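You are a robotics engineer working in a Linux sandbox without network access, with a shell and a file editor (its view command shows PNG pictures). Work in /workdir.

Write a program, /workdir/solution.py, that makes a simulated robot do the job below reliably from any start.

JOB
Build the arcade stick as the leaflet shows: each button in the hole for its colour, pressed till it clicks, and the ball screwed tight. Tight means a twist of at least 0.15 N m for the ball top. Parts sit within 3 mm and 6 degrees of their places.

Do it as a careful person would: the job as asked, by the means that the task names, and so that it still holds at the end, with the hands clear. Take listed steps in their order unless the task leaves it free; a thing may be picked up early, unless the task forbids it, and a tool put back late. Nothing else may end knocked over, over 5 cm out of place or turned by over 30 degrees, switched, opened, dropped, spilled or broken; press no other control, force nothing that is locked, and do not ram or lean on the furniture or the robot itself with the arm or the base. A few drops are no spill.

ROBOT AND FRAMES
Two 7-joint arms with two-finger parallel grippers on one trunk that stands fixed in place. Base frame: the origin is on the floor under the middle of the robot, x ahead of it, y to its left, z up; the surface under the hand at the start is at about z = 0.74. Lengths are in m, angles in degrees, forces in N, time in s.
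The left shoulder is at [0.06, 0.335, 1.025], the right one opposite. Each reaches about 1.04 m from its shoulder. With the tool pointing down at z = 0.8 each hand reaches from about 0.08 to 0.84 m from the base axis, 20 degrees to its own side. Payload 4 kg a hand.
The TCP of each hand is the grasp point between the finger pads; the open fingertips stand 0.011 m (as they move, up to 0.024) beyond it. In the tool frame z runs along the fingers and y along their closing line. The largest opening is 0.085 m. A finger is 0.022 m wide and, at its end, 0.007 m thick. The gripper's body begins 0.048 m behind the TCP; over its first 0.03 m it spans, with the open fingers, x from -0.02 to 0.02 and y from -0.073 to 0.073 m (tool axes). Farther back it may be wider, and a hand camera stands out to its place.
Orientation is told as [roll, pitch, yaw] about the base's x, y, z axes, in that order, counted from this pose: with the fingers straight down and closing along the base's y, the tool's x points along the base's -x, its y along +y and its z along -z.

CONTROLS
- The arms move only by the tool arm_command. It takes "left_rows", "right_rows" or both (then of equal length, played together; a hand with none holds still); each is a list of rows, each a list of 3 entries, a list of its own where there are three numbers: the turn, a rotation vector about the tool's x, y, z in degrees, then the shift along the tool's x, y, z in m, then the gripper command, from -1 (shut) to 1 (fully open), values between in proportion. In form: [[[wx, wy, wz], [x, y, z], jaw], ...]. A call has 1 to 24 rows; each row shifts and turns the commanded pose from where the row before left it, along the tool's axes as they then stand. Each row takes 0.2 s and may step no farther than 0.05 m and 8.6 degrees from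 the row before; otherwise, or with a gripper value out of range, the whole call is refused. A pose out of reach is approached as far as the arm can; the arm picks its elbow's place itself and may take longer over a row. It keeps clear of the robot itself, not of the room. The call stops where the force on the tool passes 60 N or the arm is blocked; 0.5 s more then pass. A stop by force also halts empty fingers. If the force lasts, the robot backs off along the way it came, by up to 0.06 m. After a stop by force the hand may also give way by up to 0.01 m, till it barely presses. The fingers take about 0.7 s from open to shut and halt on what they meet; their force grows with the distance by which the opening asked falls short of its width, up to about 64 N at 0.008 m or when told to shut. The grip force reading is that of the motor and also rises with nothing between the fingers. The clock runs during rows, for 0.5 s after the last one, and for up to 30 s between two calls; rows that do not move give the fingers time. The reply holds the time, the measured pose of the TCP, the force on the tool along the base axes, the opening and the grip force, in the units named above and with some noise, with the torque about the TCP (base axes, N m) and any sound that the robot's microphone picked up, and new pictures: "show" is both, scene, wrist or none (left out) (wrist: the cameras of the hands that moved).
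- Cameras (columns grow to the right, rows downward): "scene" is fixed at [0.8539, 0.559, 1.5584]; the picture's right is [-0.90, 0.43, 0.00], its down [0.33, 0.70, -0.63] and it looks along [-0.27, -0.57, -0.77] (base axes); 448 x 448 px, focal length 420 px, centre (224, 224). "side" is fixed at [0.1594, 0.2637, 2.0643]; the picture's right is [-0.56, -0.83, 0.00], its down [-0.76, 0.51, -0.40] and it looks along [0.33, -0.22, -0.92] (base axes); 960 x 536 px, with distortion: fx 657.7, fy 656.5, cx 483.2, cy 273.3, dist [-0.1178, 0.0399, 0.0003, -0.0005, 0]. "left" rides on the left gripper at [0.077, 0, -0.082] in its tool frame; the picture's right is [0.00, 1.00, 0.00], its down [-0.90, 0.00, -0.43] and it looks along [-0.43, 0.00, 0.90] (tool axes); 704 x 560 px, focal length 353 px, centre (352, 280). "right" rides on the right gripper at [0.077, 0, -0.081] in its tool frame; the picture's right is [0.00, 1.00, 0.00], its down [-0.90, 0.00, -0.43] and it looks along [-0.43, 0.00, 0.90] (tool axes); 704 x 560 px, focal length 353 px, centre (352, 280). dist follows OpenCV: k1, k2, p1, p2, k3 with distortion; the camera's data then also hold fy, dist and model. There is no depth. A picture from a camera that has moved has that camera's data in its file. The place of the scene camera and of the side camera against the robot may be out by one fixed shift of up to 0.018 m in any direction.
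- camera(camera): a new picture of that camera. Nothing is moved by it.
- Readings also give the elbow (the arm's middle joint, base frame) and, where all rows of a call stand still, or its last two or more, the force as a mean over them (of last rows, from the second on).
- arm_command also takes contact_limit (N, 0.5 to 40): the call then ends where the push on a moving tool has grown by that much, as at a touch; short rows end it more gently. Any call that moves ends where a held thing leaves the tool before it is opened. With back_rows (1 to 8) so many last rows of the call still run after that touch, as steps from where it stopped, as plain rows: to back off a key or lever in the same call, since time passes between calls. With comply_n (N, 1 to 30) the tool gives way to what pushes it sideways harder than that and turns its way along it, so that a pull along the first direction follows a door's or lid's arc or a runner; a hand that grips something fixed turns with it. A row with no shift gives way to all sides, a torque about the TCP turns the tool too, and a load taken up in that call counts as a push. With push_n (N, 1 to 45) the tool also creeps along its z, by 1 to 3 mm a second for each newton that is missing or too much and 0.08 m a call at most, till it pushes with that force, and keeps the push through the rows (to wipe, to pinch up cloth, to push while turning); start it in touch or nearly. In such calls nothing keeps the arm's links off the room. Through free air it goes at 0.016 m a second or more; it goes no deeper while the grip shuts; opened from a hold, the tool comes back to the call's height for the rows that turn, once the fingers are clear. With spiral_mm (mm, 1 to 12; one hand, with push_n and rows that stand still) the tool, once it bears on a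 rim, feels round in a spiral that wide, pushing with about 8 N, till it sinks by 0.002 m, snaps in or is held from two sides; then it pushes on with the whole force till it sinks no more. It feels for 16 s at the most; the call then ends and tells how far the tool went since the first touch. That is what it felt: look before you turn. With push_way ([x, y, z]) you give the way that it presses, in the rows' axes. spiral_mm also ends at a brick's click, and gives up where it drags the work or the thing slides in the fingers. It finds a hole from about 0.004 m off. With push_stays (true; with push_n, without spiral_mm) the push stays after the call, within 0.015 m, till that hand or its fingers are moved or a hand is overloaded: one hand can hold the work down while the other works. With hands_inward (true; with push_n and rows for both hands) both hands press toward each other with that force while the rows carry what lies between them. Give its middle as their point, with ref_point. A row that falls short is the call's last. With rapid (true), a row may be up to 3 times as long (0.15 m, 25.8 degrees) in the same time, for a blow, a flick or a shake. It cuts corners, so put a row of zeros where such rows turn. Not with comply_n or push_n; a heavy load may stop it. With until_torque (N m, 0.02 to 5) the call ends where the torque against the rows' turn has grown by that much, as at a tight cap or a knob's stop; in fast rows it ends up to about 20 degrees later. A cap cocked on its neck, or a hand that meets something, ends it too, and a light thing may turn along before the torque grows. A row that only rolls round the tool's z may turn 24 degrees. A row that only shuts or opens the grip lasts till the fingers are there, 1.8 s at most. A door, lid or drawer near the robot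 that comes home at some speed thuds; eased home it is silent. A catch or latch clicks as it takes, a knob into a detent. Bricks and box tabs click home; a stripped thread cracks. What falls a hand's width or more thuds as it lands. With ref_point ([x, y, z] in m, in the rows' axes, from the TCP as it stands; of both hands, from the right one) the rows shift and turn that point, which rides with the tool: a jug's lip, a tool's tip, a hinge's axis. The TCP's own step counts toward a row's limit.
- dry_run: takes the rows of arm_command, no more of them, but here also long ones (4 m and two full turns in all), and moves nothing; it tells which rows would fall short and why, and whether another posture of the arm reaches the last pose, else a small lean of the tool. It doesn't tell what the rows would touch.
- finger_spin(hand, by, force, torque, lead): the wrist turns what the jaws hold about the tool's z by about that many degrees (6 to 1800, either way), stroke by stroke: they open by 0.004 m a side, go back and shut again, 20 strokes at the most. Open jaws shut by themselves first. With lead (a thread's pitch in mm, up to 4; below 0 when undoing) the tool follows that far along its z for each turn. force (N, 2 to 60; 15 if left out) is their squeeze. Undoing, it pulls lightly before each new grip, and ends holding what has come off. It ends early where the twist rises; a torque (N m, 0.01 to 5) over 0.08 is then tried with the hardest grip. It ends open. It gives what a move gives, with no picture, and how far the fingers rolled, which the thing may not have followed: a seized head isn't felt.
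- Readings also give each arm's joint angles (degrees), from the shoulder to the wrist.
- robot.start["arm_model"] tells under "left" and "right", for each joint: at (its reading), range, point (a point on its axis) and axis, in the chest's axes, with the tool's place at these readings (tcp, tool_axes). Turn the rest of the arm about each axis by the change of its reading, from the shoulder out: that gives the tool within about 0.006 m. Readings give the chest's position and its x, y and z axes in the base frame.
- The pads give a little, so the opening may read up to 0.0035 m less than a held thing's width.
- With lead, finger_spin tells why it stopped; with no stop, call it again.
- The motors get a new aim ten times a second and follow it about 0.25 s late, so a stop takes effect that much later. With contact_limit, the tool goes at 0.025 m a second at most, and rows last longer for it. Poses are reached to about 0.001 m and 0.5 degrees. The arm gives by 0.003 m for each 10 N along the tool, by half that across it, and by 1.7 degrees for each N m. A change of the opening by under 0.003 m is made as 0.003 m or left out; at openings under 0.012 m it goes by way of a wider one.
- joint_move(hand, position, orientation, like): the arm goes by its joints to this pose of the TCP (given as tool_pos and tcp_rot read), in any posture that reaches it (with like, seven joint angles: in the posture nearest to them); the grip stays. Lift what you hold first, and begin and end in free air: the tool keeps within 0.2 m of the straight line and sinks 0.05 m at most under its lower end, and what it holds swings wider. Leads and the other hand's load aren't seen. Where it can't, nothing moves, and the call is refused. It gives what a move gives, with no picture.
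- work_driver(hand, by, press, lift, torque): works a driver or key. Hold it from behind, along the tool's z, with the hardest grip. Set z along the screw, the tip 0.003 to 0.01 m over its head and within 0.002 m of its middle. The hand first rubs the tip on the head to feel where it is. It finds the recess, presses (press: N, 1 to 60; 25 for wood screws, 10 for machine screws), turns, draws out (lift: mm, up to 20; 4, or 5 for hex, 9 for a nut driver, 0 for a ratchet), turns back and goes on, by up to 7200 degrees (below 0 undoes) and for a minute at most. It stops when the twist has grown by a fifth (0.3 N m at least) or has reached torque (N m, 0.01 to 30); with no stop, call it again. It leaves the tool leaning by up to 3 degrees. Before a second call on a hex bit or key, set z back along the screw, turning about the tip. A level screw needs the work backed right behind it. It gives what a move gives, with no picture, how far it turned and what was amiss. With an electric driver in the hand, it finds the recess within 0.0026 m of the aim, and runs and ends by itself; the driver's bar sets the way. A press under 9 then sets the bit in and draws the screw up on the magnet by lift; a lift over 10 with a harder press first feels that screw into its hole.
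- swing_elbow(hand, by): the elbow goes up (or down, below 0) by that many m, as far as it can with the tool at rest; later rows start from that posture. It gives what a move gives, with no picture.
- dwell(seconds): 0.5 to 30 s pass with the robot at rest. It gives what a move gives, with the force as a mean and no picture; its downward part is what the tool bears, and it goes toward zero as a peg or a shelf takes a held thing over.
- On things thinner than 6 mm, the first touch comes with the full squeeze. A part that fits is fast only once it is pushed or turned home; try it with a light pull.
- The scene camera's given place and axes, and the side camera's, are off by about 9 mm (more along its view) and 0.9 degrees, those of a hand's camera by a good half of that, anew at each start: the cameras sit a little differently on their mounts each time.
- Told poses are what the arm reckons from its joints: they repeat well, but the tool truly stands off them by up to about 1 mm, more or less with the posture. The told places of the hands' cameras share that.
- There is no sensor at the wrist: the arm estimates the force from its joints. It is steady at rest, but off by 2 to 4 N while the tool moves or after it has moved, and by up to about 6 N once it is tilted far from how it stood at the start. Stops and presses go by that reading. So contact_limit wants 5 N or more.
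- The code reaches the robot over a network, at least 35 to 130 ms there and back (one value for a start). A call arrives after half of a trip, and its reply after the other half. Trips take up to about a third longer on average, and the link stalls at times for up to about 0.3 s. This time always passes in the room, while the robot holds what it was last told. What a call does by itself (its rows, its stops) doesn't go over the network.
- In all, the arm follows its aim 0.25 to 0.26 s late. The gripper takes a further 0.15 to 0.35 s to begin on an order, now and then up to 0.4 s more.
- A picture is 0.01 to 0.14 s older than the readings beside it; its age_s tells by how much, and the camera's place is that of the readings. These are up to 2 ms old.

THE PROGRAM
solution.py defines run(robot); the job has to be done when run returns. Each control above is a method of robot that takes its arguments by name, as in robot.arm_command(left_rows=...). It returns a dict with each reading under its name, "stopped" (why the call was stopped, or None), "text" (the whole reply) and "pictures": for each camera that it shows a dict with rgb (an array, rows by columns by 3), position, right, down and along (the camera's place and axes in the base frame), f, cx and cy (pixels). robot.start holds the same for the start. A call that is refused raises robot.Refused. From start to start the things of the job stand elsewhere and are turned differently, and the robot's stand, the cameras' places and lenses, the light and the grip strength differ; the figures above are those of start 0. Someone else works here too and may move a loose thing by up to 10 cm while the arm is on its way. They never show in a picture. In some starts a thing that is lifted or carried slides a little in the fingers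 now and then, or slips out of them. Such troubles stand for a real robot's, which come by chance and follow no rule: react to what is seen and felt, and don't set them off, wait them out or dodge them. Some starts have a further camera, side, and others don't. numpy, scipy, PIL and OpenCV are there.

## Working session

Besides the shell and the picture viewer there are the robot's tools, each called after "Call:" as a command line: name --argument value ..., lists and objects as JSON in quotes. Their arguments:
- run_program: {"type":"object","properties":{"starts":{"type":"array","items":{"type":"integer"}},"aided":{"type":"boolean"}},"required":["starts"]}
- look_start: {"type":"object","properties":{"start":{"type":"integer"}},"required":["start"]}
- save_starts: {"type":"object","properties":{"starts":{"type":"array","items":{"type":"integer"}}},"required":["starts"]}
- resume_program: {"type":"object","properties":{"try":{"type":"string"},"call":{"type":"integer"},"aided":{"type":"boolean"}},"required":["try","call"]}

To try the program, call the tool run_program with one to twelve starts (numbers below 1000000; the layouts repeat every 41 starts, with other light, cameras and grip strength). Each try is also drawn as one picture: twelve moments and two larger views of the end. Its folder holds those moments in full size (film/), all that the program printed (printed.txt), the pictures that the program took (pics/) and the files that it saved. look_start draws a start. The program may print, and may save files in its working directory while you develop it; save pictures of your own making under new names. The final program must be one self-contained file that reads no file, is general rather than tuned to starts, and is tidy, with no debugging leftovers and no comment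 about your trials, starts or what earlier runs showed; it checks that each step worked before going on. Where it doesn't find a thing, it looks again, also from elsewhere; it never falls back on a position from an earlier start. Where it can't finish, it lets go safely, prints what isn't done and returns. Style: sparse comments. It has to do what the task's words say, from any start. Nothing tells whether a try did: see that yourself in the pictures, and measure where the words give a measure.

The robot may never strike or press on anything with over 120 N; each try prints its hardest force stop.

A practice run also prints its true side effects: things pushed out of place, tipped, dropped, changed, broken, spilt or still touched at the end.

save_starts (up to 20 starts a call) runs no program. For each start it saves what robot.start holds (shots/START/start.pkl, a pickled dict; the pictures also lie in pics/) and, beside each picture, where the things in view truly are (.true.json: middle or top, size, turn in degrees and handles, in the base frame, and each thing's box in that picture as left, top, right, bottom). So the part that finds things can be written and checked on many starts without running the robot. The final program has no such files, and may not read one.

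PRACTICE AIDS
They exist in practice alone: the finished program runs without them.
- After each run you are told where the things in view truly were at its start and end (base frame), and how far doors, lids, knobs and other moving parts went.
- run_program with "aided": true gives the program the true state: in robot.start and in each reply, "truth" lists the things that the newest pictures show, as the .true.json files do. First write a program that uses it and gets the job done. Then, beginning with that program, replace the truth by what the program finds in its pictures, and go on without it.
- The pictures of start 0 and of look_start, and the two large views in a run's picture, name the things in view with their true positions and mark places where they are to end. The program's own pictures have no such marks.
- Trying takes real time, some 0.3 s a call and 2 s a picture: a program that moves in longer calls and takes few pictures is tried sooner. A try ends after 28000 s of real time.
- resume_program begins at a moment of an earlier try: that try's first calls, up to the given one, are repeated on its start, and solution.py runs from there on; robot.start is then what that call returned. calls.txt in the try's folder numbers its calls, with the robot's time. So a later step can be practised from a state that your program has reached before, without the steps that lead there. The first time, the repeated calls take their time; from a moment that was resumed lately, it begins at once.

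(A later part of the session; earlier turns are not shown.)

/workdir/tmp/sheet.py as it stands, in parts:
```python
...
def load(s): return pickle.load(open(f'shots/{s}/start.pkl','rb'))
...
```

Call:
run_program --starts '[0,2,8,12]' --aided true

```text
start 0: the program ran to its end; ended at 37 s after 32 calls; force stops 0; side effects: none; picture: runs/004_start0/film.png
truly, at the start (base frame, m): arcade stick middle [0.602, 0.032, 0.785], turned 15.0 degrees; shaft sleeve middle [0.657, 0.409, 0.757], turned 90.0 degrees; dust washer middle [0.657, 0.349, 0.757], turned 90.0 degrees; arcade button middle [0.607, -0.298, 0.758], turned -103.0 degrees; arcade button middle [0.55, -0.175, 0.758], turned 90.0 degrees; arcade button middle [0.681, -0.162, 0.758], turned -158.0 degrees; arcade button middle [0.55, -0.24, 0.758], turned 90.0 degrees; arcade button middle [0.55, -0.305, 0.758], turned 90.0 degrees; arcade button middle [0.618, -0.209, 0.758], turned -133.0 degrees; arcade button middle [0.683, -0.313, 0.758], turned -15.0 degrees; arcade button middle [0.68, -0.24, 0.758], turned 90.0 degrees; small arcade button middle [0.577, 0.412, 0.758], turned 90.0 degrees; small arcade button middle [0.619, 0.276, 0.758], turned 9.0 degrees; ball top middle [0.682, 0.293, 0.76], turned 7.0 degrees; lever parts tray middle [0.617, 0.354, 0.75], turned -90.0 degrees; bottom letter boxes door middle [0.547, -0.556, 1.07], turned to 0.0 degrees (shut 0.0, open 105.0)
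truly, at the end (base frame, m): arcade stick middle [0.602, 0.032, 0.785], turned 15.0 degrees; shaft sleeve middle [0.657, 0.409, 0.757], turned 90.0 degrees; dust washer middle [0.657, 0.349, 0.757], turned 90.0 degrees; arcade button middle [0.607, -0.298, 0.758], turned -103.0 degrees; arcade button middle [0.55, -0.175, 0.758], turned 90.0 degrees; arcade button middle [0.681, -0.162, 0.758], turned -158.0 degrees; arcade button middle [0.55, -0.24, 0.758], turned 90.0 degrees; arcade button middle [0.55, -0.305, 0.758], turned 90.0 degrees; arcade button middle [0.618, -0.209, 0.758], turned -133.0 degrees; arcade button middle [0.683, -0.313, 0.758], turned -15.0 degrees; arcade button middle [0.68, -0.24, 0.758], turned 90.0 degrees; small arcade button middle [0.577, 0.412, 0.758], turned 90.0 degrees; small arcade button middle [0.619, 0.276, 0.758], turned 9.0 degrees; ball top middle [0.682, 0.293, 0.76], turned 7.0 degrees; button tray middle [0.615, -0.24, 0.744], turned -90.0 degrees; lever parts tray middle [0.617, 0.354, 0.75], turned -90.0 degrees
truly, parts that move: bottom letter boxes door turns from 0 (shut) to 105 (open) degrees: 0 at the start, 0 to 0 on the way, 0 at the end
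 -0.3  1.1] deg [0.1 0.1 0.2] F [0.0, -0.6, 0.8] w 0.0852 None t 13.4
[("left joints allow a turn about the tool's z of", [90.0, -300.0])] [18.4, 50.1, -24.2, 49.9, 18.5, 83.2, 97.9]
go left [0.602  0.0466 0.95  ] err mm [ 0.1  0.6 -0.5] deg [0.  0.2 0. ] F [-0.7, 0.4, 1.2] w 0.0852 None t 15.2
[("left joints allow a turn about the tool's z of", [130.0, -260.0])] [21.2, 47.1, -15.2, 54.0, 11.2, 80.2, 56.4]
go left [0.5716 0.032  0.93  ] err mm [ 0.4 -0.1  0.6] deg [ 0.1 -0.2 -0.2] F [-0.3, 0.9, 0.1] w 0.0852 None t 18.3
[("left joints allow a turn about the tool's z of", [70.0, -360.0])] [18.7, 36.7, -29.2, 85.8, 39.5, 51.6, 117.0]
go left [0.5  0.33 1.  ] err mm [-0.7 -0.3 -0.4] deg [-0.5 -0.1  0.1] F [-0.9, 0.4, 0.7] w 0.0852 None t 20.4
go right [0.682 0.032 1.   ] err mm [ 0.3 -0.9  0.4] deg [ 0.1  0.1 -0.2] F [-1.0, 0.7, -0.3] w 0.0852 None t 23.5
go right [0.6089 0.032  0.98  ] err mm [-0.3  1.2 -1.1] deg [-0.3 -0.2  0.4] F [-0.7, 0.1, -1.1] w 0.0852 None t 25.2
[("right joints allow a turn about the tool's z of", [320.0, -40.0])] [23.3, 60.7, -51.4, 29.8, 43.9, 98.9, 134.0]
go right [0.6295 0.032  0.9   ] err mm [ 0.2 -0.1  0.3] deg [ 0.   0.1 -0.1] F [-0.3, 0.6, -1.3] w 0.0852 None t 26.5
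[("right joints allow a turn about the tool's z of", [320.0, -40.0])] [21.1, 65.6, -49.9, 34.5, 44.1, 90.6, 133.2]
go right [0.614  0.0236 0.95  ] err mm [-0.5 -0.2 -0.9] deg [ 0.3 -0.3 -0.2] F [-0.5, 0.5, 0.7] w 0.0852 None t 28.1
[("right joints allow a turn about the tool's z of", [290.0, -80.0])] [20.7, 59.4, -45.5, 37.5, 38.0, 91.7, 98.4]
go right [0.6123 0.0423 0.95  ] err mm [ 0.2 -0.2  0.9] deg [-0.   0.1  0.2] F [-1.1, 1.4, -0.5] w 0.0852 None t 31.0
[("right joints allow a turn about the tool's z of", [360.0, 0.0])] [21.9, 65.5, -65.1, 30.5, 56.7, 99.5, 175.4]
go right [0.602  0.0466 0.95  ] err mm [ 9.2 -3.7  0.7] deg [  0.    0.1 -40.6] F [-1.0, 1.3, -1.9] w 0.0852 None t 32.6
[("right joints allow a turn about the tool's z of", [350.0, 0.0])] [21.6, 74.6, -105.0, 31.2, 94.5, 110.9, 175.3]
go right [0.5716 0.032  0.93  ] err mm [-0.7  0.  -0.3] deg [-0.1 -0.   0.2] F [-0.9, 1.0, 0.6] w 0.0852 None t 34.6
[("right joints allow a turn about the tool's z of", [270.0, -70.0])] [9.2, 69.2, -91.4, 75.8, 90.1, 94.6, 95.7]
go right [ 0.5  -0.28  1.  ] err mm [ 22.7 111.4 -24.3] deg [ 0.5 -7.2  1.1] F [-1.3, 1.4, -1.1] w 0.0852 stopped in row 7 (right hand): the arm was blocked (upper arm on something outside); the commanded pose is now the measured one t 36.6

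start 2: the program ran to its end; ended at 30 s after 32 calls; force stops 0; side effects: none; picture: runs/004_start2/film.png
truly, at the start (base frame, m): arcade stick middle [0.747, -0.005, 0.785], turned -90.0 degrees; shaft sleeve middle [0.745, 0.355, 0.757], turned 90.0 degrees; dust washer middle [0.745, 0.295, 0.757], turned 90.0 degrees; arcade button middle [0.776, -0.354, 0.758], turned 38.0 degrees; arcade button middle [0.65, -0.225, 0.758], turned 90.0 degrees; arcade button middle [0.77, -0.206, 0.758], turned -166.0 degrees; arcade button middle [0.65, -0.29, 0.758], turned 90.0 degrees; arcade button middle [0.65, -0.355, 0.758], turned 90.0 degrees; arcade button middle [0.715, -0.29, 0.758], turned 90.0 degrees; arcade button middle [0.707, -0.215, 0.758], turned 11.0 degrees; arcade button middle [0.793, -0.269, 0.758], turned 108.0 degrees; small arcade button middle [0.665, 0.358, 0.758], turned 90.0 degrees; small arcade button middle [0.696, 0.29, 0.758], turned -167.0 degrees; ball top middle [0.661, 0.216, 0.761], turned 111.0 degrees; lever parts tray middle [0.705, 0.3, 0.75], turned -90.0 degrees; bottom letter boxes door middle [0.647, -0.606, 1.07], turned to 0.0 degrees (shut 0.0, open 105.0)
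truly, at the end (base frame, m): arcade stick middle [0.747, -0.005, 0.785], turned -90.0 degrees; shaft sleeve middle [0.745, 0.355, 0.757], turned 90.0 degrees; dust washer middle [0.745, 0.295, 0.757], turned 90.0 degrees; arcade button middle [0.776, -0.354, 0.758], turned 38.0 degrees; arcade button middle [0.65, -0.225, 0.758], turned 90.0 degrees; arcade button middle [0.77, -0.206, 0.758], turned -166.0 degrees; arcade button middle [0.65, -0.29, 0.758], turned 90.0 degrees; arcade button middle [0.65, -0.355, 0.758], turned 90.0 degrees; arcade button middle [0.715, -0.29, 0.758], turned 90.0 degrees; arcade button middle [0.707, -0.215, 0.758], turned 11.0 degrees; arcade button middle [0.793, -0.269, 0.758], turned 108.0 degrees; small arcade button middle [0.665, 0.358, 0.758], turned 90.0 degrees; small arcade button middle [0.696, 0.29, 0.758], turned -167.0 degrees; ball top middle [0.661, 0.216, 0.761], turned 111.0 degrees; lever parts tray middle [0.705, 0.3, 0.75], turned -90.0 degrees; button tray middle [0.715, -0.29, 0.744], turned -90.0 degrees
truly, parts that move: bottom letter boxes door turns from 0 (shut) to 105 (open) degrees: 0 at the start, 0 to 0 on the way, 0 at the end
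, -14.5, 2.9, 18.1, 99.2, 159.7]
go left [0.7573 0.0053 0.95  ] err mm [-7.6 55.7 39.2] deg [  4.1 -10.7 -44.9] F [-0.3, 0.9, -1.3] w 0.0851 None t 11.9
[("left joints allow a turn about the tool's z of", [10.0, -330.0])] [22.6, 67.5, -14.3, 3.3, 18.2, 98.9, 157.6]
go left [0.747  0.0096 0.95  ] err mm [ 0.7 49.4 36.8] deg [  8.1  -8.8 -85.2] F [-0.1, 1.8, -0.8] w 0.0851 None t 13.0
[("left joints allow a turn about the tool's z of", [20.0, -330.0])] [23.0, 68.1, -11.8, 2.2, 15.9, 99.8, 153.1]
go left [ 0.7166 -0.005   0.93  ] err mm [-0.6  0.   0.9] deg [-0.1  0.2 -0.2] F [-1.1, -1.0, -0.4] w 0.0851 None t 14.8
[("left joints allow a turn about the tool's z of", [40.0, -350.0])] [27.6, 53.3, -9.7, 47.3, 20.2, 63.8, 141.5]
go left [0.5  0.33 1.  ] err mm [ 0.4 -0.4 -2. ] deg [-0.1 -0.1 -0.2] F [0.6, 0.6, -1.6] w 0.0851 None t 18.0
go right [ 0.827 -0.005  1.   ] err mm [-75.4 -62.   -1. ] deg [0.2 3.3 0. ] F [0.8, 1.2, -0.2] w 0.0851 None t 20.6
go right [ 0.7539 -0.005   0.98  ] err mm [ -2.1 -61.4  19.2] deg [  0.2 -11.9   0. ] F [0.7, 0.6, 0.0] w 0.0851 None t 21.5
[("right joints allow a turn about the tool's z of", [330.0, -10.0])] [22.5, 68.1, -39.1, 1.2, 43.3, 100.0, 158.0]
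go right [ 0.7745 -0.005   0.9   ] err mm [-22.9 -59.9  94.7] deg [  0.2 -11.8   0. ] F [0.3, 0.7, -0.2] w 0.0851 None t 22.4
[("right joints allow a turn about the tool's z of", [330.0, -10.0])] [21.6, 67.3, -39.2, 4.5, 42.9, 98.4, 156.5]
go right [ 0.759  -0.0134  0.95  ] err mm [ -8.2 -49.3  42. ] deg [ -3.3 -11.2  33.6] F [-0.3, 1.6, 0.3] w 0.0851 None t 23.3
[("right joints allow a turn about the tool's z of", [330.0, -20.0])] [22.3, 68.1, -39.0, 2.7, 43.0, 99.2, 155.8]
go right [0.7573 0.0053 0.95  ] err mm [ -7.5 -65.4  39.4] deg [  4.8 -10.4 -44. ] F [1.3, 0.5, 0.1] w 0.0851 None t 24.3
[("right joints allow a turn about the tool's z of", [330.0, -10.0])] [21.9, 67.9, -39.3, 4.0, 42.6, 98.5, 157.3]
go right [0.747  0.0096 0.95  ] err mm [  0.8 -64.9  35.9] deg [  8.7  -7.6 -81.8] F [0.2, 1.0, 0.2] w 0.0851 None t 25.3
[("right joints allow a turn about the tool's z of", [340.0, -10.0])] [22.6, 68.9, -38.5, 1.5, 41.0, 99.6, 165.0]
go right [ 0.7166 -0.005   0.93  ] err mm [-0.2 -0.2  0.3] deg [-0.1 -0.   0.2] F [0.0, 0.0, 0.7] w 0.0851 None t 27.3
[("right joints allow a turn about the tool's z of", [340.0, -50.0])] [19.4, 55.5, -31.7, 48.6, 40.7, 67.2, 133.2]
go right [ 0.5  -0.28  1.  ] err mm [ 0.1 -0.3 -0.3] deg [ 0.1 -0.3  0.2] F [0.0, 0.5, -0.7] w 0.0851 None t 29.7

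start 8: the program ran to its end; ended at 33 s after 32 calls; force stops 0; side effects: none; picture: runs/004_start8/film.png
truly, at the start (base frame, m): arcade stick middle [0.646, 0.067, 0.785], turned 147.0 degrees; shaft sleeve middle [0.686, 0.408, 0.757], turned 88.0 degrees; dust washer middle [0.684, 0.348, 0.757], turned 88.0 degrees; arcade button middle [0.665, -0.305, 0.758], turned 90.0 degrees; arcade button middle [0.6, -0.175, 0.758], turned 90.0 degrees; arcade button middle [0.715, -0.176, 0.758], turned 73.0 degrees; arcade button middle [0.6, -0.24, 0.758], turned 90.0 degrees; arcade button middle [0.6, -0.305, 0.758], turned 90.0 degrees; arcade button middle [0.728, -0.293, 0.758], turned 70.0 degrees; arcade button middle [0.668, -0.241, 0.758], turned 17.0 degrees; arcade button middle [0.73, -0.24, 0.758], turned 90.0 degrees; small arcade button middle [0.606, 0.413, 0.758], turned 88.0 degrees; small arcade button middle [0.707, 0.289, 0.758], turned 26.0 degrees; ball top middle [0.638, 0.292, 0.76], turned 92.0 degrees; lever parts tray middle [0.644, 0.354, 0.75], turned -92.0 degrees; button tray middle [0.665, -0.24, 0.744], turned -90.0 degrees
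truly, at the end (base frame, m): arcade stick middle [0.646, 0.067, 0.785], turned 147.0 degrees; shaft sleeve middle [0.686, 0.408, 0.757], turned 88.0 degrees; dust washer middle [0.684, 0.348, 0.757], turned 88.0 degrees; arcade button middle [0.665, -0.305, 0.758], turned 90.0 degrees; arcade button middle [0.6, -0.175, 0.758], turned 90.0 degrees; arcade button middle [0.715, -0.176, 0.758], turned 73.0 degrees; arcade button middle [0.6, -0.24, 0.758], turned 90.0 degrees; arcade button middle [0.6, -0.305, 0.758], turned 90.0 degrees; arcade button middle [0.728, -0.293, 0.758], turned 70.0 degrees; arcade button middle [0.668, -0.241, 0.758], turned 17.0 degrees; arcade button middle [0.73, -0.24, 0.758], turned 90.0 degrees; small arcade button middle [0.606, 0.413, 0.758], turned 88.0 degrees; small arcade button middle [0.707, 0.289, 0.758], turned 26.0 degrees; ball top middle [0.638, 0.292, 0.76], turned 92.0 degrees; lever parts tray middle [0.644, 0.354, 0.75], turned -92.0 degrees; network plug middle [0.616, -0.388, 0.746], turned 90.0 degrees
truly, parts that move: bottom letter boxes door turns from 0 (shut) to 105 (open) degrees: 0 at the start, 0 to 0 on the way, 0 at the end
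0, -360.0])] [11.8, 61.1, -52.1, 36.4, 43.9, 93.9, 175.2]
go left [0.6563 0.0773 0.95  ] err mm [-0.  -0.1  1.4] deg [ 0.   0.1 -0.1] F [-0.9, 0.4, -0.4] w 0.0852 None t 11.7
[("left joints allow a turn about the tool's z of", [80.0, -290.0])] [11.3, 57.5, -41.5, 39.7, 34.0, 90.7, 98.8]
go left [0.646  0.0816 0.95  ] err mm [-0.1 -0.1 -0.2] deg [-0.1  0.2  0.1] F [-0.3, 1.2, 1.4] w 0.0852 None t 13.5
[("left joints allow a turn about the tool's z of", [130.0, -250.0])] [11.9, 54.1, -33.6, 44.7, 26.5, 86.8, 55.1]
go left [0.6156 0.067  0.93  ] err mm [-0.6 -0.2  0. ] deg [-0.1 -0.4 -0.3] F [-2.3, 1.3, 0.5] w 0.0852 None t 16.6
[("left joints allow a turn about the tool's z of", [70.0, -360.0])] [4.6, 43.7, -47.1, 82.1, 52.7, 58.1, 115.5]
go left [0.5  0.33 1.  ] err mm [-0.8 -0.6  0.2] deg [-0.   0.1  0.3] F [-1.9, 0.5, 0.9] w 0.0852 None t 18.8
go right [0.726 0.067 1.   ] err mm [-16.8 -28.   -0.4] deg [ 0.2  0.7 -0.2] F [0.8, -0.1, 0.3] w 0.0852 None t 22.1
go right [0.6529 0.067  0.98  ] err mm [ 44.7 -24.3  15.8] deg [  0.4 -12.2  -0.2] F [0.6, -0.8, 0.1] w 0.0852 None t 23.2
[("right joints allow a turn about the tool's z of", [320.0, -20.0])] [32.5, 67.7, -27.7, 2.3, 33.8, 99.8, 147.9]
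go right [0.6735 0.067  0.9   ] err mm [ 17.9 -19.9  74. ] deg [ 0.5 -9.9 -0.3] F [0.5, -0.7, 1.0] w 0.0852 None t 24.1
[("right joints allow a turn about the tool's z of", [320.0, -20.0])] [32.1, 68.8, -28.2, 3.9, 32.8, 99.3, 146.9]
go right [0.658  0.0586 0.95  ] err mm [ 24.6 -10.   17.6] deg [-2.  -8.1 27.9] F [0.1, -0.9, -0.6] w 0.0852 None t 25.3
[("right joints allow a turn about the tool's z of", [310.0, -30.0])] [32.7, 69.6, -28.1, 2.6, 32.4, 101.2, 140.2]
go right [0.6563 0.0773 0.95  ] err mm [ 16.8 -21.1  12.1] deg [  3.1  -5.7 -37. ] F [0.5, -1.1, -0.3] w 0.0852 None t 26.7
[("right joints allow a turn about the tool's z of", [330.0, -20.0])] [32.8, 70.1, -26.6, 2.3, 28.9, 102.0, 154.7]
go right [0.646  0.0816 0.95  ] err mm [ 19.7 -20.1   8.8] deg [  4.2  -3.3 -60.9] F [1.1, -0.7, 1.5] w 0.0852 None t 28.4
[("right joints allow a turn about the tool's z of", [350.0, 0.0])] [32.9, 70.4, -27.5, 2.3, 28.2, 102.5, 175.4]
go right [0.6156 0.067  0.93  ] err mm [-1.1  0.3 -0.2] deg [0.1 0.1 0.2] F [0.6, -0.5, -0.7] w 0.0852 None t 30.4
[("right joints allow a turn about the tool's z of", [340.0, -60.0])] [31.7, 47.6, -21.3, 62.0, 33.7, 61.4, 122.1]
go right [ 0.5  -0.28  1.  ] err mm [ 0.  -1.5  0.3] deg [ 0.2 -0.3  0. ] F [0.8, 0.0, -0.3] w 0.0852 None t 32.8

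start 12: the program ran to its end; ended at 30 s after 32 calls; force stops 0; side effects: none; picture: runs/004_start12/film.png
truly, at the start (base frame, m): arcade stick middle [0.763, 0.122, 0.785], turned -95.0 degrees; shaft sleeve middle [0.745, 0.455, 0.757], turned 90.0 degrees; dust washer middle [0.745, 0.395, 0.757], turned 90.0 degrees; arcade button middle [0.715, -0.255, 0.758], turned 90.0 degrees; arcade button middle [0.668, -0.127, 0.758], turned 88.0 degrees; arcade button middle [0.767, -0.246, 0.758], turned -36.0 degrees; arcade button middle [0.65, -0.19, 0.758], turned 90.0 degrees; arcade button middle [0.65, -0.255, 0.758], turned 90.0 degrees; arcade button middle [0.715, -0.19, 0.758], turned 90.0 degrees; arcade button middle [0.715, -0.125, 0.758], turned 90.0 degrees; arcade button middle [0.802, -0.134, 0.758], turned -20.0 degrees; small arcade button middle [0.665, 0.458, 0.758], turned 90.0 degrees; small arcade button middle [0.665, 0.402, 0.758], turned 90.0 degrees; ball top middle [0.663, 0.319, 0.76], turned -31.0 degrees; bottom letter boxes door middle [0.647, -0.506, 1.07], turned to 0.0 degrees (shut 0.0, open 105.0); network plug middle [0.666, -0.338, 0.746], turned 90.0 degrees
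truly, at the end (base frame, m): arcade stick middle [0.763, 0.122, 0.785], turned -95.0 degrees; shaft sleeve middle [0.745, 0.455, 0.757], turned 90.0 degrees; dust washer middle [0.745, 0.395, 0.757], turned 90.0 degrees; arcade button middle [0.715, -0.255, 0.758], turned 90.0 degrees; arcade button middle [0.668, -0.127, 0.758], turned 88.0 degrees; arcade button middle [0.767, -0.246, 0.758], turned -36.0 degrees; arcade button middle [0.65, -0.19, 0.758], turned 90.0 degrees; arcade button middle [0.65, -0.255, 0.758], turned 90.0 degrees; arcade button middle [0.715, -0.19, 0.758], turned 90.0 degrees; arcade button middle [0.715, -0.125, 0.758], turned 90.0 degrees; arcade button middle [0.802, -0.134, 0.758], turned -20.0 degrees; small arcade button middle [0.665, 0.458, 0.758], turned 90.0 degrees; small arcade button middle [0.665, 0.402, 0.758], turned 90.0 degrees; ball top middle [0.663, 0.319, 0.76], turned -31.0 degrees; bottom letter boxes door middle [0.647, -0.506, 1.07], turned to 0.0 degrees (shut 0.0, open 105.0); network plug middle [0.666, -0.338, 0.746], turned 90.0 degrees
truly, parts that move: bottom letter boxes door turns from 0 (shut) to 105 (open) degrees: 0 at the start, 0 to 0 on the way, 0 at the end
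1.2] w 0.0851 None t 10.6
[("left joints allow a turn about the tool's z of", [10.0, -340.0])] [14.8, 69.0, -30.0, 2.3, 32.2, 98.9, 164.8]
go left [0.763  0.1366 0.95  ] err mm [12.9  9.6 25.7] deg [  7.4  -7.7 -78.7] F [-1.6, -0.8, 0.1] w 0.0851 None t 12.0
[("left joints allow a turn about the tool's z of", [20.0, -330.0])] [15.3, 69.2, -28.5, 2.3, 31.6, 99.5, 153.3]
go left [0.7326 0.122  0.93  ] err mm [-1.1  0.2  0.2] deg [-0.2 -0.2 -0.2] F [-0.6, 0.3, -2.3] w 0.0851 None t 14.3
[("left joints allow a turn about the tool's z of", [40.0, -360.0])] [7.0, 49.4, -29.8, 61.1, 35.8, 58.3, 141.2]
go left [0.5  0.33 1.  ] err mm [-0.3 -1.5  1.8] deg [-0.3 -0.   0.1] F [0.6, -0.3, -0.2] w 0.0851 None t 16.7
go right [0.843 0.122 1.   ] err mm [-131.  -137.5   -0.5] deg [-0.1  5.8 -0. ] F [0.8, -0.9, 1.8] w 0.0851 None t 19.2
go right [0.7699 0.122  0.98  ] err mm [ -57.9 -136.2   19.7] deg [ 0.  -9.4  0. ] F [0.3, -1.0, 2.1] w 0.0851 None t 20.2
[("right joints allow a turn about the tool's z of", [320.0, -20.0])] [27.5, 67.8, -38.7, 1.2, 43.0, 102.9, 153.1]
go right [0.7905 0.122  0.9   ] err mm [ -77.4 -134.7   97.2] deg [ 0.1 -9.5  0. ] F [0.1, -0.1, 1.5] w 0.0851 None t 21.2
[("right joints allow a turn about the tool's z of", [320.0, -20.0])] [27.6, 68.0, -38.7, 1.1, 43.0, 102.6, 153.0]
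go right [0.775  0.1136 0.95  ] err mm [ -62.1 -124.2   46.4] deg [-2.5 -9.2 34.6] F [0.3, -0.6, 0.7] w 0.0851 None t 22.2
[("right joints allow a turn about the tool's z of", [320.0, -20.0])] [27.4, 67.9, -38.9, 1.8, 42.7, 102.2, 152.2]
go right [0.7733 0.1323 0.95  ] err mm [ -60.2 -141.2   44.5] deg [  4.1  -8.7 -44.3] F [-0.3, 0.6, 0.4] w 0.0851 None t 23.4
[("right joints allow a turn about the tool's z of", [320.0, -20.0])] [27.4, 68.0, -38.9, 1.9, 42.6, 102.0, 153.1]
go right [0.763  0.1366 0.95  ] err mm [ -49.7 -139.7   42.1] deg [  8.   -6.7 -85.6] F [0.3, -0.6, 0.6] w 0.0851 None t 24.4
[("right joints allow a turn about the tool's z of", [330.0, -20.0])] [27.8, 68.5, -39.0, 1.1, 42.3, 101.8, 156.6]
go right [0.7326 0.122  0.93  ] err mm [ -9.5 -53.6  24.6] deg [0.  3.8 1.9] F [-0.5, -1.0, 1.0] w 0.0851 None t 26.0
[("right joints allow a turn about the tool's z of", [320.0, -20.0])] [34.1, 72.0, -35.5, 1.7, 43.9, 92.9, 148.3]
go right [ 0.5  -0.28  1.  ] err mm [14.3 27.5 -5.6] deg [ 0.1 -1.1  0.9] F [-1.2, -0.7, 1.1] w 0.0851 stopped in row 10 (right hand): the arm was blocked (upper arm on something outside); the commanded pose is now the measured one t 29.6
```

```bash
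cd /workdir; ls runs/004_start12/film; python3 -c "
import cv2, numpy as np, glob
a=cv2.imread(sorted(glob.glob('runs/004_start0/film/*'))[-1]); b=cv2.imread(sorted(glob.glob('runs/004_start12/film/*'))[-1]); print(a.shape,b.shape, cv2.imread('runs/004_start12/film.png').shape)
"
```

```text
00_0s.png
01_6s.png
02_6s.png
03_12s.png
04_12s.png
05_19s.png
06_19s.png
07_24s.png
08_24s.png
09_30s.png
10_30s.png
11_30s.png
(400, 640, 3) (400, 640, 3) (1000, 1280, 3)
```

View /workdir/runs/004_start12/film.png

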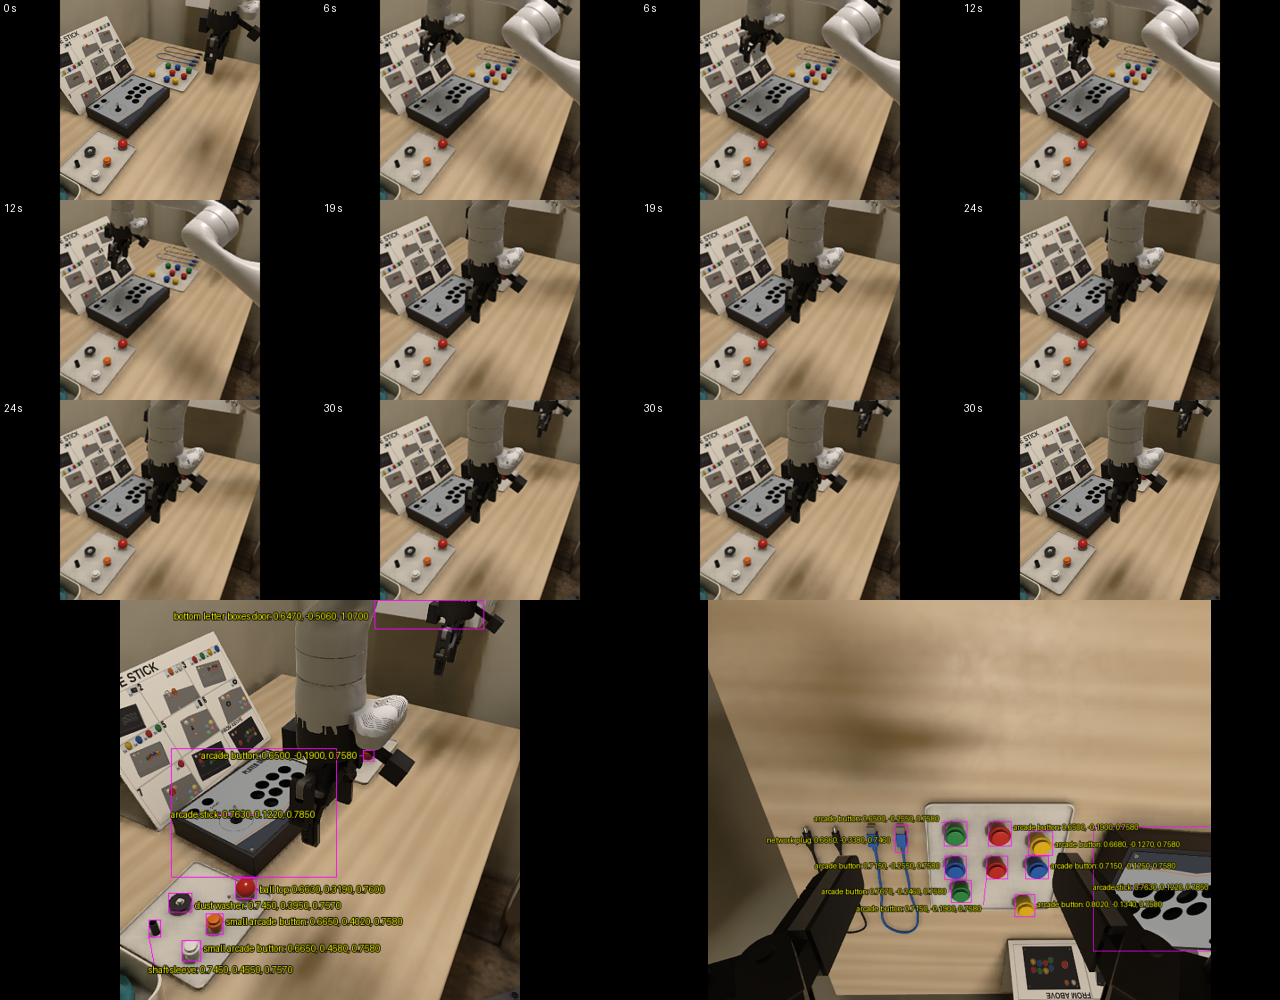

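```bash
cd /workdir; python3 -c "
import cv2, numpy as np, pickle
ims=[]
for s in (12,2,6,15,28,34):
    d=pickle.load(open(f'shots/{s}/start.pkl','rb')); im=d['pictures']['side']['rgb'][:,:,::-1].copy(); cv2.putText(im,str(s),(5,25),0,0.9,(0,255,255),2); print(s, im.shape, d['pictures']['side']['position'], d['right_elbow'], d['right_joint angles'],d['left_elbow'], d['left_joint angles']); ims.append(cv2.resize(im,(800,447)))
cv2.imwrite('tmp/a.png',np.vstack([np.hstack(ims[i:i+2]) for i in (0,2,4)]))
"
```

```text
12 (536, 960, 3) [0.4456 0.1985 1.7498] [0.2589, -0.4068, 1.3881] [-18.9, 31.2, -55.3, 83.8, 25.8, 78.4, 142.4] [0.1918, 0.3571, 1.4231] [-8.5, 19.3, -46.4, 85.7, 14.1, 81.0, 141.4]
2 (536, 960, 3) [ 0.4159 -0.0662  1.7603] [0.183, -0.4289, 1.4151] [-35.5, 22.7, -60.1, 87.5, 19.8, 81.2, 154.3] [0.2492, 0.3289, 1.4011] [2.1, 27.0, -26.2, 79.4, 11.9, 76.3, 151.3]
6 (536, 960, 3) [0.8226 0.0911 1.7361] [0.258, -0.4351, 1.381] [-25.6, 32.9, -66.5, 81.7, 30.0, 84.6, 139.8] [0.1831, 0.346, 1.427] [-4.8, 17.5, -20.8, 81.8, 6.2, 81.9, 163.9]
15 (536, 960, 3) [0.3857 0.0519 1.792 ] [0.2029, -0.5061, 1.38] [-48.2, 33.4, -79.8, 87.2, 32.9, 86.7, 148.2] [0.298, 0.2789, 1.3679] [13.5, 35.7, -26.8, 67.1, 15.4, 80.6, 141.7]
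28 (536, 960, 3) [0.3944 0.0898 1.8783] [0.1949, -0.4259, 1.412] [-32.5, 23.9, -59.0, 86.9, 20.7, 80.9, 152.4] [0.0888, 0.3541, 1.444] [-31.3, 4.9, 9.9, 95.3, -0.8, 79.8, -138.7]
34 (536, 960, 3) [ 0.4031 -0.0351  1.7835] [0.2539, -0.5061, 1.354] [-40.1, 39.3, -68.8, 84.1, 36.7, 81.5, 150.4] [0.301, 0.4091, 1.3601] [-16.1, 37.9, -62.4, 80.9, 33.4, 81.0, 133.8]
```

View /workdir/tmp/a.png

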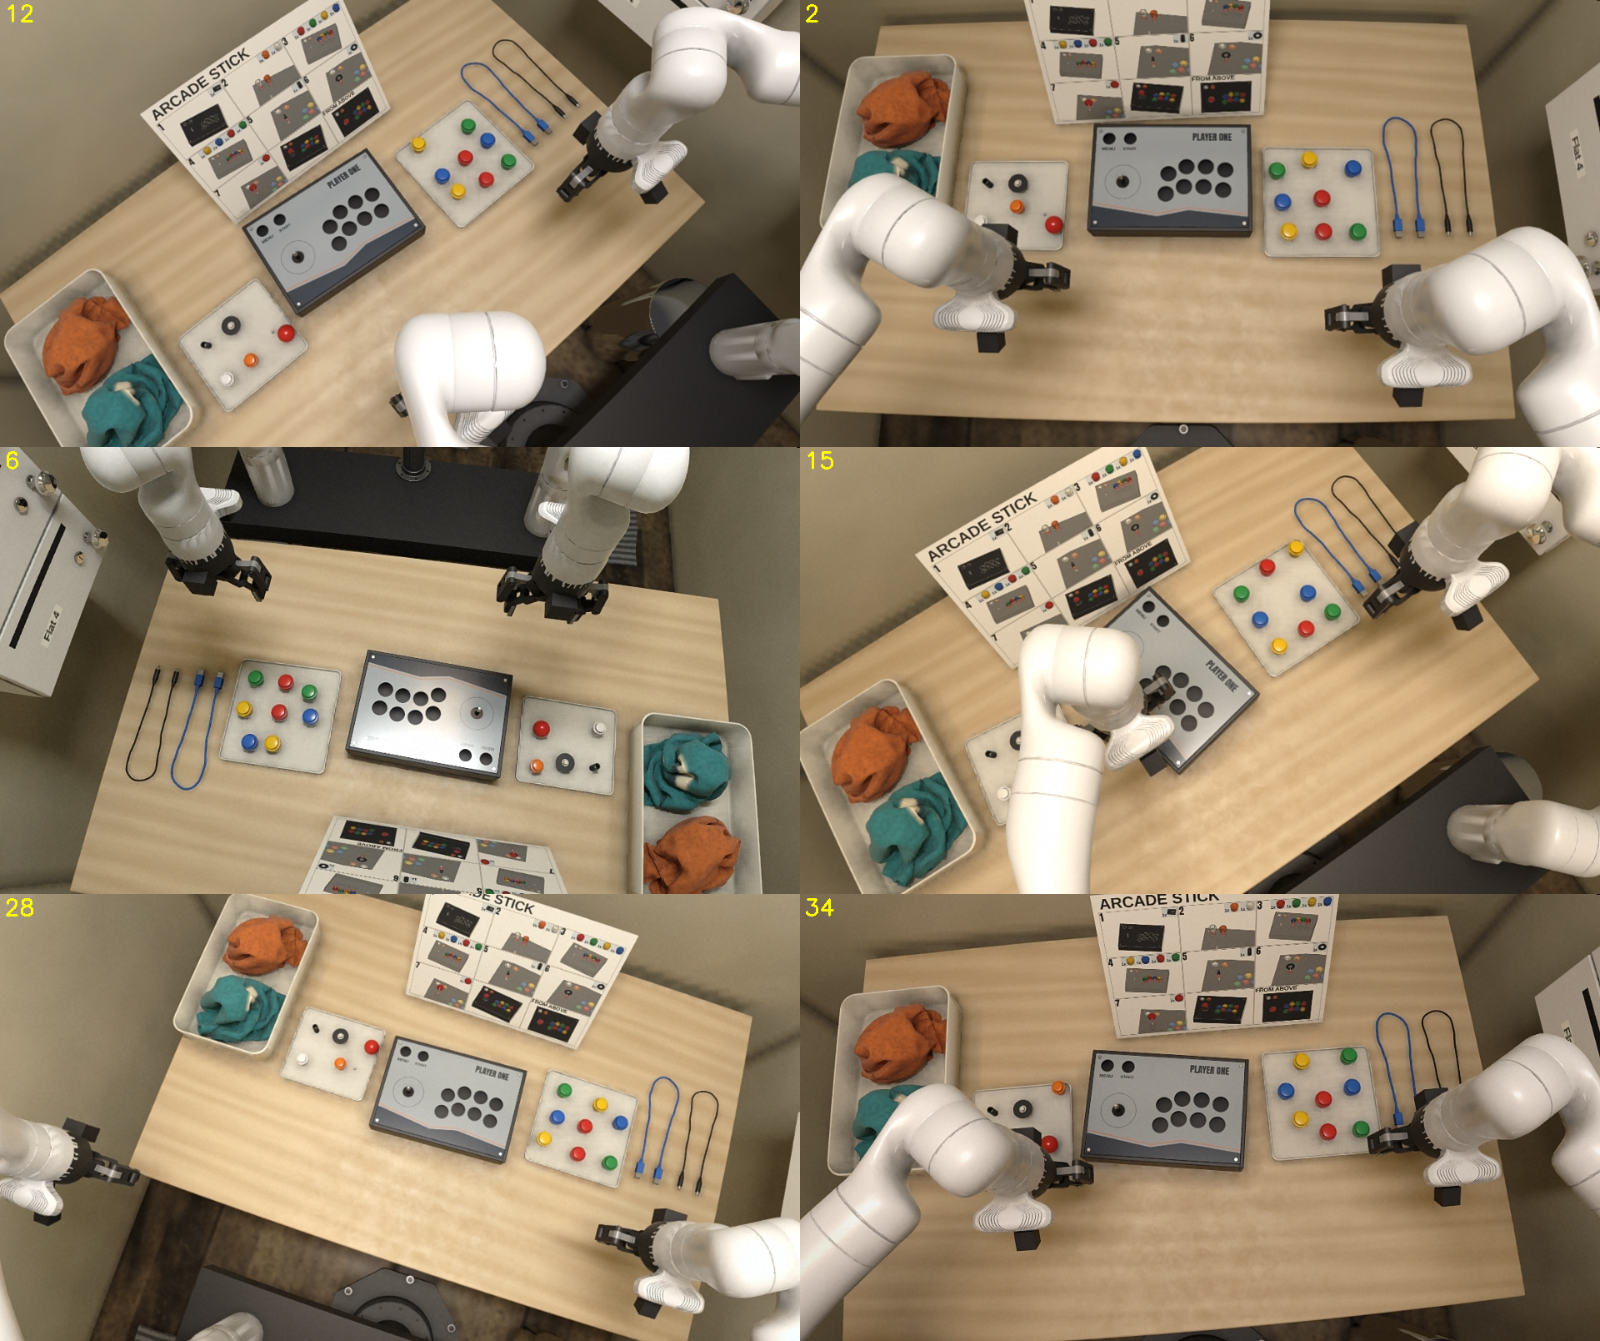

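```bash
cd /workdir
cat > tmp/vis.py <<'EOF'
import pickle, numpy as np, cv2
from scipy.spatial.transform import Rotation as Rot
from scipy.ndimage import map_coordinates, gaussian_filter
from scipy.optimize import least_squares
class Cam:
    def __init__(s,p,d=None):
        s.rgb=p['rgb']; s.f=p['f']; s.c=np.array([p['cx'],p['cy']])
        R=np.column_stack([p['right'],p['down'],p['along']]); u,_,v=np.linalg.svd(R); s.R=u@v; s.p=np.array(p['position'],float)
        if d is not None:
            s.p=s.p+s.R@d[:3]; s.R=s.R@Rot.from_rotvec(d[3:6]).as_matrix()
    def proj(s,X):
        q=(np.asarray(X)-s.p)@s.R
        return q[...,:2]/q[...,2:]*s.f+s.c
    def ray(s,uv):
        uv=np.asarray(uv,float); q=np.concatenate([(uv-s.c)/s.f,np.ones(uv.shape[:-1]+(1,))],-1); return q@s.R.T
    def hit(s,uv,z):
        r=s.ray(uv); return s.p+r*((z-s.p[2])/r[...,2:])
def ortho(cam,c,yaw,z,w=0.34,h=0.25,res=0.0003):
    xs=np.arange(-w/2,w/2,res); ys=np.arange(h/2,-h/2,-res)
    X,Y=np.meshgrid(xs,ys); a=np.radians(yaw)
    P=np.stack([c[0]+X*np.cos(a)-Y*np.sin(a),c[1]+X*np.sin(a)+Y*np.cos(a),np.full_like(X,z)],-1)
    uv=cam.proj(P).astype(np.float32)
    return cv2.remap(cam.rgb,uv[...,0],uv[...,1],cv2.INTER_CUBIC)
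EOF
python3 -c "
import sys; sys.path.insert(0,'tmp')
from vis import *
p,l,t=pickle.load(open('runs/004_start0/my_left_0.pkl','rb'))
o=ortho(Cam(p),(0.602,0.032),15,0.79)
o=o[:,:,::-1].copy()
for x in np.arange(-0.15,0.151,0.05):
    u=int((x+0.17)/0.0003); cv2.line(o,(u,0),(u,o.shape[0]),(0,255,0),1)
for y in np.arange(-0.1,0.101,0.05):
    v=int((0.125-y)/0.0003); cv2.line(o,(0,v),(o.shape[1],v),(0,255,0),1)
cv2.imwrite('tmp/a.png',o)
"
```

```text
(no output)
```

View /workdir/tmp/a.png

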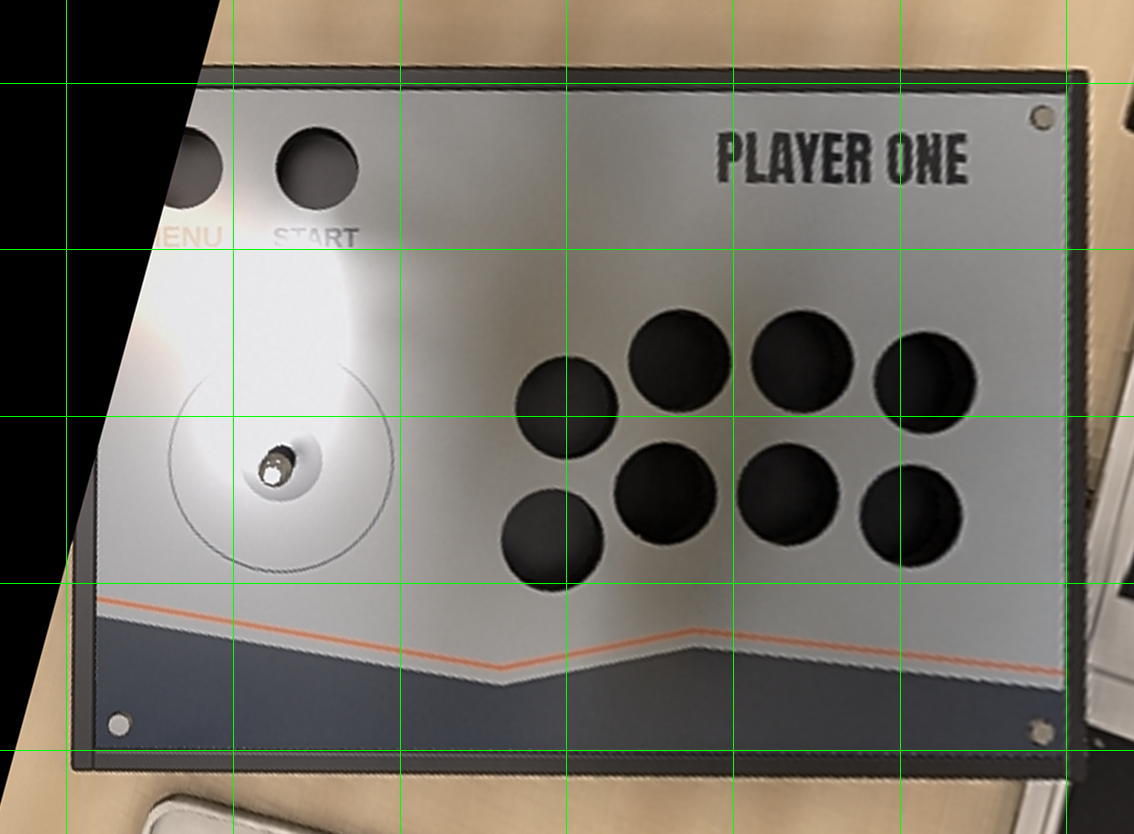

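```bash
cd /workdir; cat > tmp/ba.py <<'EOF'
import sys; sys.path.insert(0,'tmp')
from vis import *
np.set_printoptions(precision=2,suppress=True,linewidth=170)
H0=np.array([(-0.004,0.004),(0.030,0.018),(0.067,0.018),(0.1035,0.012),(-0.008,-0.036),(0.026,-0.022),(0.0625,-0.022),(0.0995,-0.028),(-0.119,0.076),(-0.079,0.076),(-0.089,-0.012)])
RAD=np.array([0.0152]*8+[0.0122]*2+[0.012])
TH=np.linspace(0,2*np.pi,48,endpoint=False); CS=np.column_stack([np.cos(TH),np.sin(TH)])
def W(case,q):
    a=case[3]; q=np.asarray(q)
    return np.stack([case[0]+q[...,0]*np.cos(a)-q[...,1]*np.sin(a),case[1]+q[...,0]*np.sin(a)+q[...,1]*np.cos(a),np.full(q.shape[:-1],case[2])],-1)
def edges(g,uv,n,w):
    t=np.arange(-w,w+0.01,0.25); P=uv[:,None]+t[None,:,None]*n[:,None]
    v=map_coordinates(g,[P[...,1],P[...,0]],order=1,mode='nearest')
    d=gaussian_filter(v,(0,2),order=(0,1))*4
    i=d[:,1:-1].argmax(1)+1; k=np.arange(len(uv)); a,b,c=d[k,i-1],d[k,i],d[k,i+1]
    s=t[i]+0.25*np.clip((a-c)/(2*(a-2*b+c)-1e-9),-1,1)
    e=uv+s[:,None]*n
    ok=(b>8)&(i>1)&(i<len(t)-2)&(e[:,0]>4)&(e[:,1]>4)&(e[:,0]<700)&(e[:,1]<556)
    fing=(e[:,1]>345)&((e[:,0]<240)|(e[:,0]>465))
    return e,ok&~fing
def meas(cam,case,H,R,w):
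    g=cv2.cvtColor(cam.rgb,cv2.COLOR_RGB2GRAY).astype(float); out=[]
    for j in range(len(H)):
        uv=cam.proj(W(case,H[j]+R[j]*CS)); t=np.roll(uv,-1,0)-np.roll(uv,1,0); n=np.column_stack([t[:,1],-t[:,0]]); n/=np.linalg.norm(n,axis=1)[:,None]
        if (n*(uv-uv.mean(0))).sum()<0: n=-n
        e,ok=edges(g,uv,n,w)
        if ok.sum()>30: out+= [(j,*p) for p in e[ok]]
    return np.array(out)
def resid(cam,case,H,R,m):
    j=m[:,0].astype(int); X=cam.hit(m[:,1:],case[2]); C=W(case,H[j])
    return (np.linalg.norm(X-C,axis=1)-R[j])*cam.f/np.linalg.norm(C-cam.p,axis=1)
if __name__=='__main__':
    views=[]
    for run,c in (('004_start0',(0.602,0.032,15)),('004_start8',(0.646,0.067,147)),('004_start2',(0.747,-0.005,-90)),('004_start12',(0.763,0.122,-95))):
        for h in ('left','right'):
            for k in range(6):
                p,l,t=pickle.load(open(f'runs/{run}/my_{h}_{k}.pkl','rb'))
                case=np.array([c[0],c[1],0.79,np.radians(c[2])])
                cam=Cam(p)
                # coarse: dark-disc search
                g=cv2.cvtColor(cam.rgb,cv2.COLOR_RGB2GRAY).astype(float); best=None
                for dx in np.arange(-.014,.0141,.002):
                    for dy in np.arange(-.014,.0141,.002):
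                        cc=case+[dx,dy,0,0]
                        a=cam.proj(W(cc,H0[:8,None]+0.012*CS[::4])).reshape(-1,2); b=cam.proj(W(cc,H0[:8,None]+0.018*CS[::4])).reshape(-1,2)
                        s=(map_coordinates(g,b.T[::-1],order=1)-map_coordinates(g,a.T[::-1],order=1)).mean()
                        if best is None or s>best[0]: best=(s,cc)
                case=best[1]; d=np.zeros(6)
                for w in (5,3,2):
                    m=meas(Cam(p,d),case,H0,RAD,w)
                    if len(m)<250: break
                    d=least_squares(lambda d:resid(Cam(p,d),case,H0,RAD,m),d,loss='soft_l1',f_scale=0.5,x_scale=0.001).x
                if len(m)>=250: views.append(dict(run=run,h=h,k=k,p=p,case=case,d=d,m=m,c=c))
    print(len(views))
    vs=[v for v in views if len(set(v['m'][:,0]))>=10][:20]
    def f(x):
        H=x[:22].reshape(11,2); R=np.array([x[22]]*8+[x[23]]*2+[x[24]])
        r=[resid(Cam(v['p'],x[25+6*i:31+6*i]),v['case'],H,R,v['m']) for i,v in enumerate(vs)]
        return np.concatenate(r+[(H-H0).ravel()*300])
    x=np.concatenate([H0.ravel(),[0.0152,0.0122,0.012]]+[v['d'] for v in vs])
    r=least_squares(f,x,loss='soft_l1',f_scale=0.3,x_scale=0.001)
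    H=r.x[:22].reshape(11,2); print(H*1000,r.x[22:25]*1000,np.median(abs(r.fun)))
    pickle.dump((views,H,r.x[22:25]),open('tmp/views.pkl','wb'))
EOF
time python3 tmp/ba.py
```

```text
48
[[  -3.59    3.99]
 [  30.14   18.09]
 [  66.88   17.91]
 [ 103.61   11.72]
 [  -7.88  -35.77]
 [  25.87  -21.65]
 [  62.61  -21.83]
 [  99.34  -28.14]
 [-119.46   75.91]
 [ -78.67   75.7 ]
 [ -89.36  -11.93]] [15.28 12.18 12.21] 0.11036955985403167
real	0m6.754s
user	0m8.465s
sys	0m0.296s
```

```bash
cd /workdir; cat > tmp/ba2.py <<'EOF'
import sys; sys.path.insert(0,'tmp')
from ba import *
views,_,_=pickle.load(open('tmp/views.pkl','rb'))
H=np.array([(0,0),(33,14),(69,14),(105,8),(-4,-39),(29,-25),(65,-25),(101,-31),(-114,70),(-74,70),(-84,-16)])*1e-3+[-0.004,0.004]
R=np.array([0.015]*8+[0.012]*3)
for run in sorted(set(v['run'] for v in views)):
    for h in ('left','right'):
        vs=[v for v in views if v['run']==run and v['h']==h]
        def f(x):
            return np.concatenate([resid(Cam(v['p'],x[4:10]),x[:4],H,R+x[10],v['m']) for v in vs]+[x[4:7]*100,x[7:10]*50])
        x=np.r_[vs[0]['case'],np.zeros(7)]
        r=least_squares(f,x,loss='soft_l1',f_scale=0.5,x_scale=0.001); x=r.x
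        print(run,h,len(vs),'case err',(x[:2]-vs[0]['c'][:2])*1000,'z %.4f'%x[2],'yaw %.2f'%(np.degrees(x[3])-vs[0]['c'][2]),'d',x[4:7]*1000,np.degrees(x[7:10]),'dr %.2f'%(x[10]*1000),'res %.2f'%np.median(abs(r.fun)))
        for v in vs:
            q=least_squares(lambda c:resid(Cam(v['p'],x[4:10]),c,H,R+x[10],v['m']),x[:4],loss='soft_l1',f_scale=0.5,x_scale=0.001)
            if run=='004_start0': print('     ',v['k'],(q.x-x[:4])[:3]*1000,'%.2f'%np.degrees(q.x[3]-x[3]),'%.2f'%np.median(abs(q.fun)))
EOF
time python3 tmp/ba2.py
```

```text
004_start0 left 6 case err [-0.49 -0.02] z 0.7923 yaw 0.40 d [-2.03 -5.19  1.64] [-0.19  0.61 -0.6 ] dr 0.08 res 0.31
      0 [0.08 0.14 0.16] 0.03 0.13
      1 [-0.22  0.06  2.13] -0.05 0.19
      2 [-0.4  -0.14 -0.72] 0.02 0.13
      3 [ 0.15 -0.28 -0.25] -0.01 0.13
      4 [-0.16  0.09 -0.33] -0.08 0.10
      5 [ 0.28  0.22 -0.34] 0.07 0.19
004_start0 right 6 case err [2.14 0.19] z 0.7959 yaw 0.44 d [-4.25  0.01  5.46] [ 0.69  0.59 -0.73] dr -0.01 res 0.22
      0 [-0.12 -0.05  0.05] -0.01 0.11
      1 [-0.2  -0.04 -0.24] 0.05 0.13
      2 [ 0.12 -0.12  0.49] 0.05 0.09
      3 [-0.   -0.03 -0.11] -0.08 0.10
      4 [0.2  0.09 0.07] 0.00 0.10
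      5 [-0.12  0.18  0.16] 0.09 0.18
004_start12 left 6 case err [-0.44  4.14] z 0.7927 yaw 0.29 d [ 8.25 -2.52  3.62] [-0.66  0.04  0.09] dr -0.09 res 0.12
004_start12 right 6 case err [-2.73  0.88] z 0.7989 yaw 0.58 d [ 1.87 -1.05  1.69] [-0.34  0.41  0.33] dr -0.13 res 0.09
004_start2 left 6 case err [-1.55 -0.36] z 0.7947 yaw 0.35 d [ 0.09 -6.39  3.41] [-0.14  0.45 -0.03] dr -0.16 res 0.14
004_start2 right 6 case err [ 0.76 -0.7 ] z 0.7907 yaw -0.64 d [ 0.93 -2.28 -0.61] [-0.26 -0.39  0.08] dr -0.27 res 0.15
004_start8 left 6 case err [-0.91 -0.09] z 0.7953 yaw -0.33 d [ 0.83 -0.57 -1.3 ] [-0.3   0.25  0.85] dr 0.01 res 0.13
004_start8 right 6 case err [1.45 0.64] z 0.7970 yaw -0.23 d [ 0.46 -1.    0.97] [-0.12 -0.35  0.83] dr -0.16 res 0.15
real	0m1.397s
user	0m2.527s
sys	0m0.071s
```

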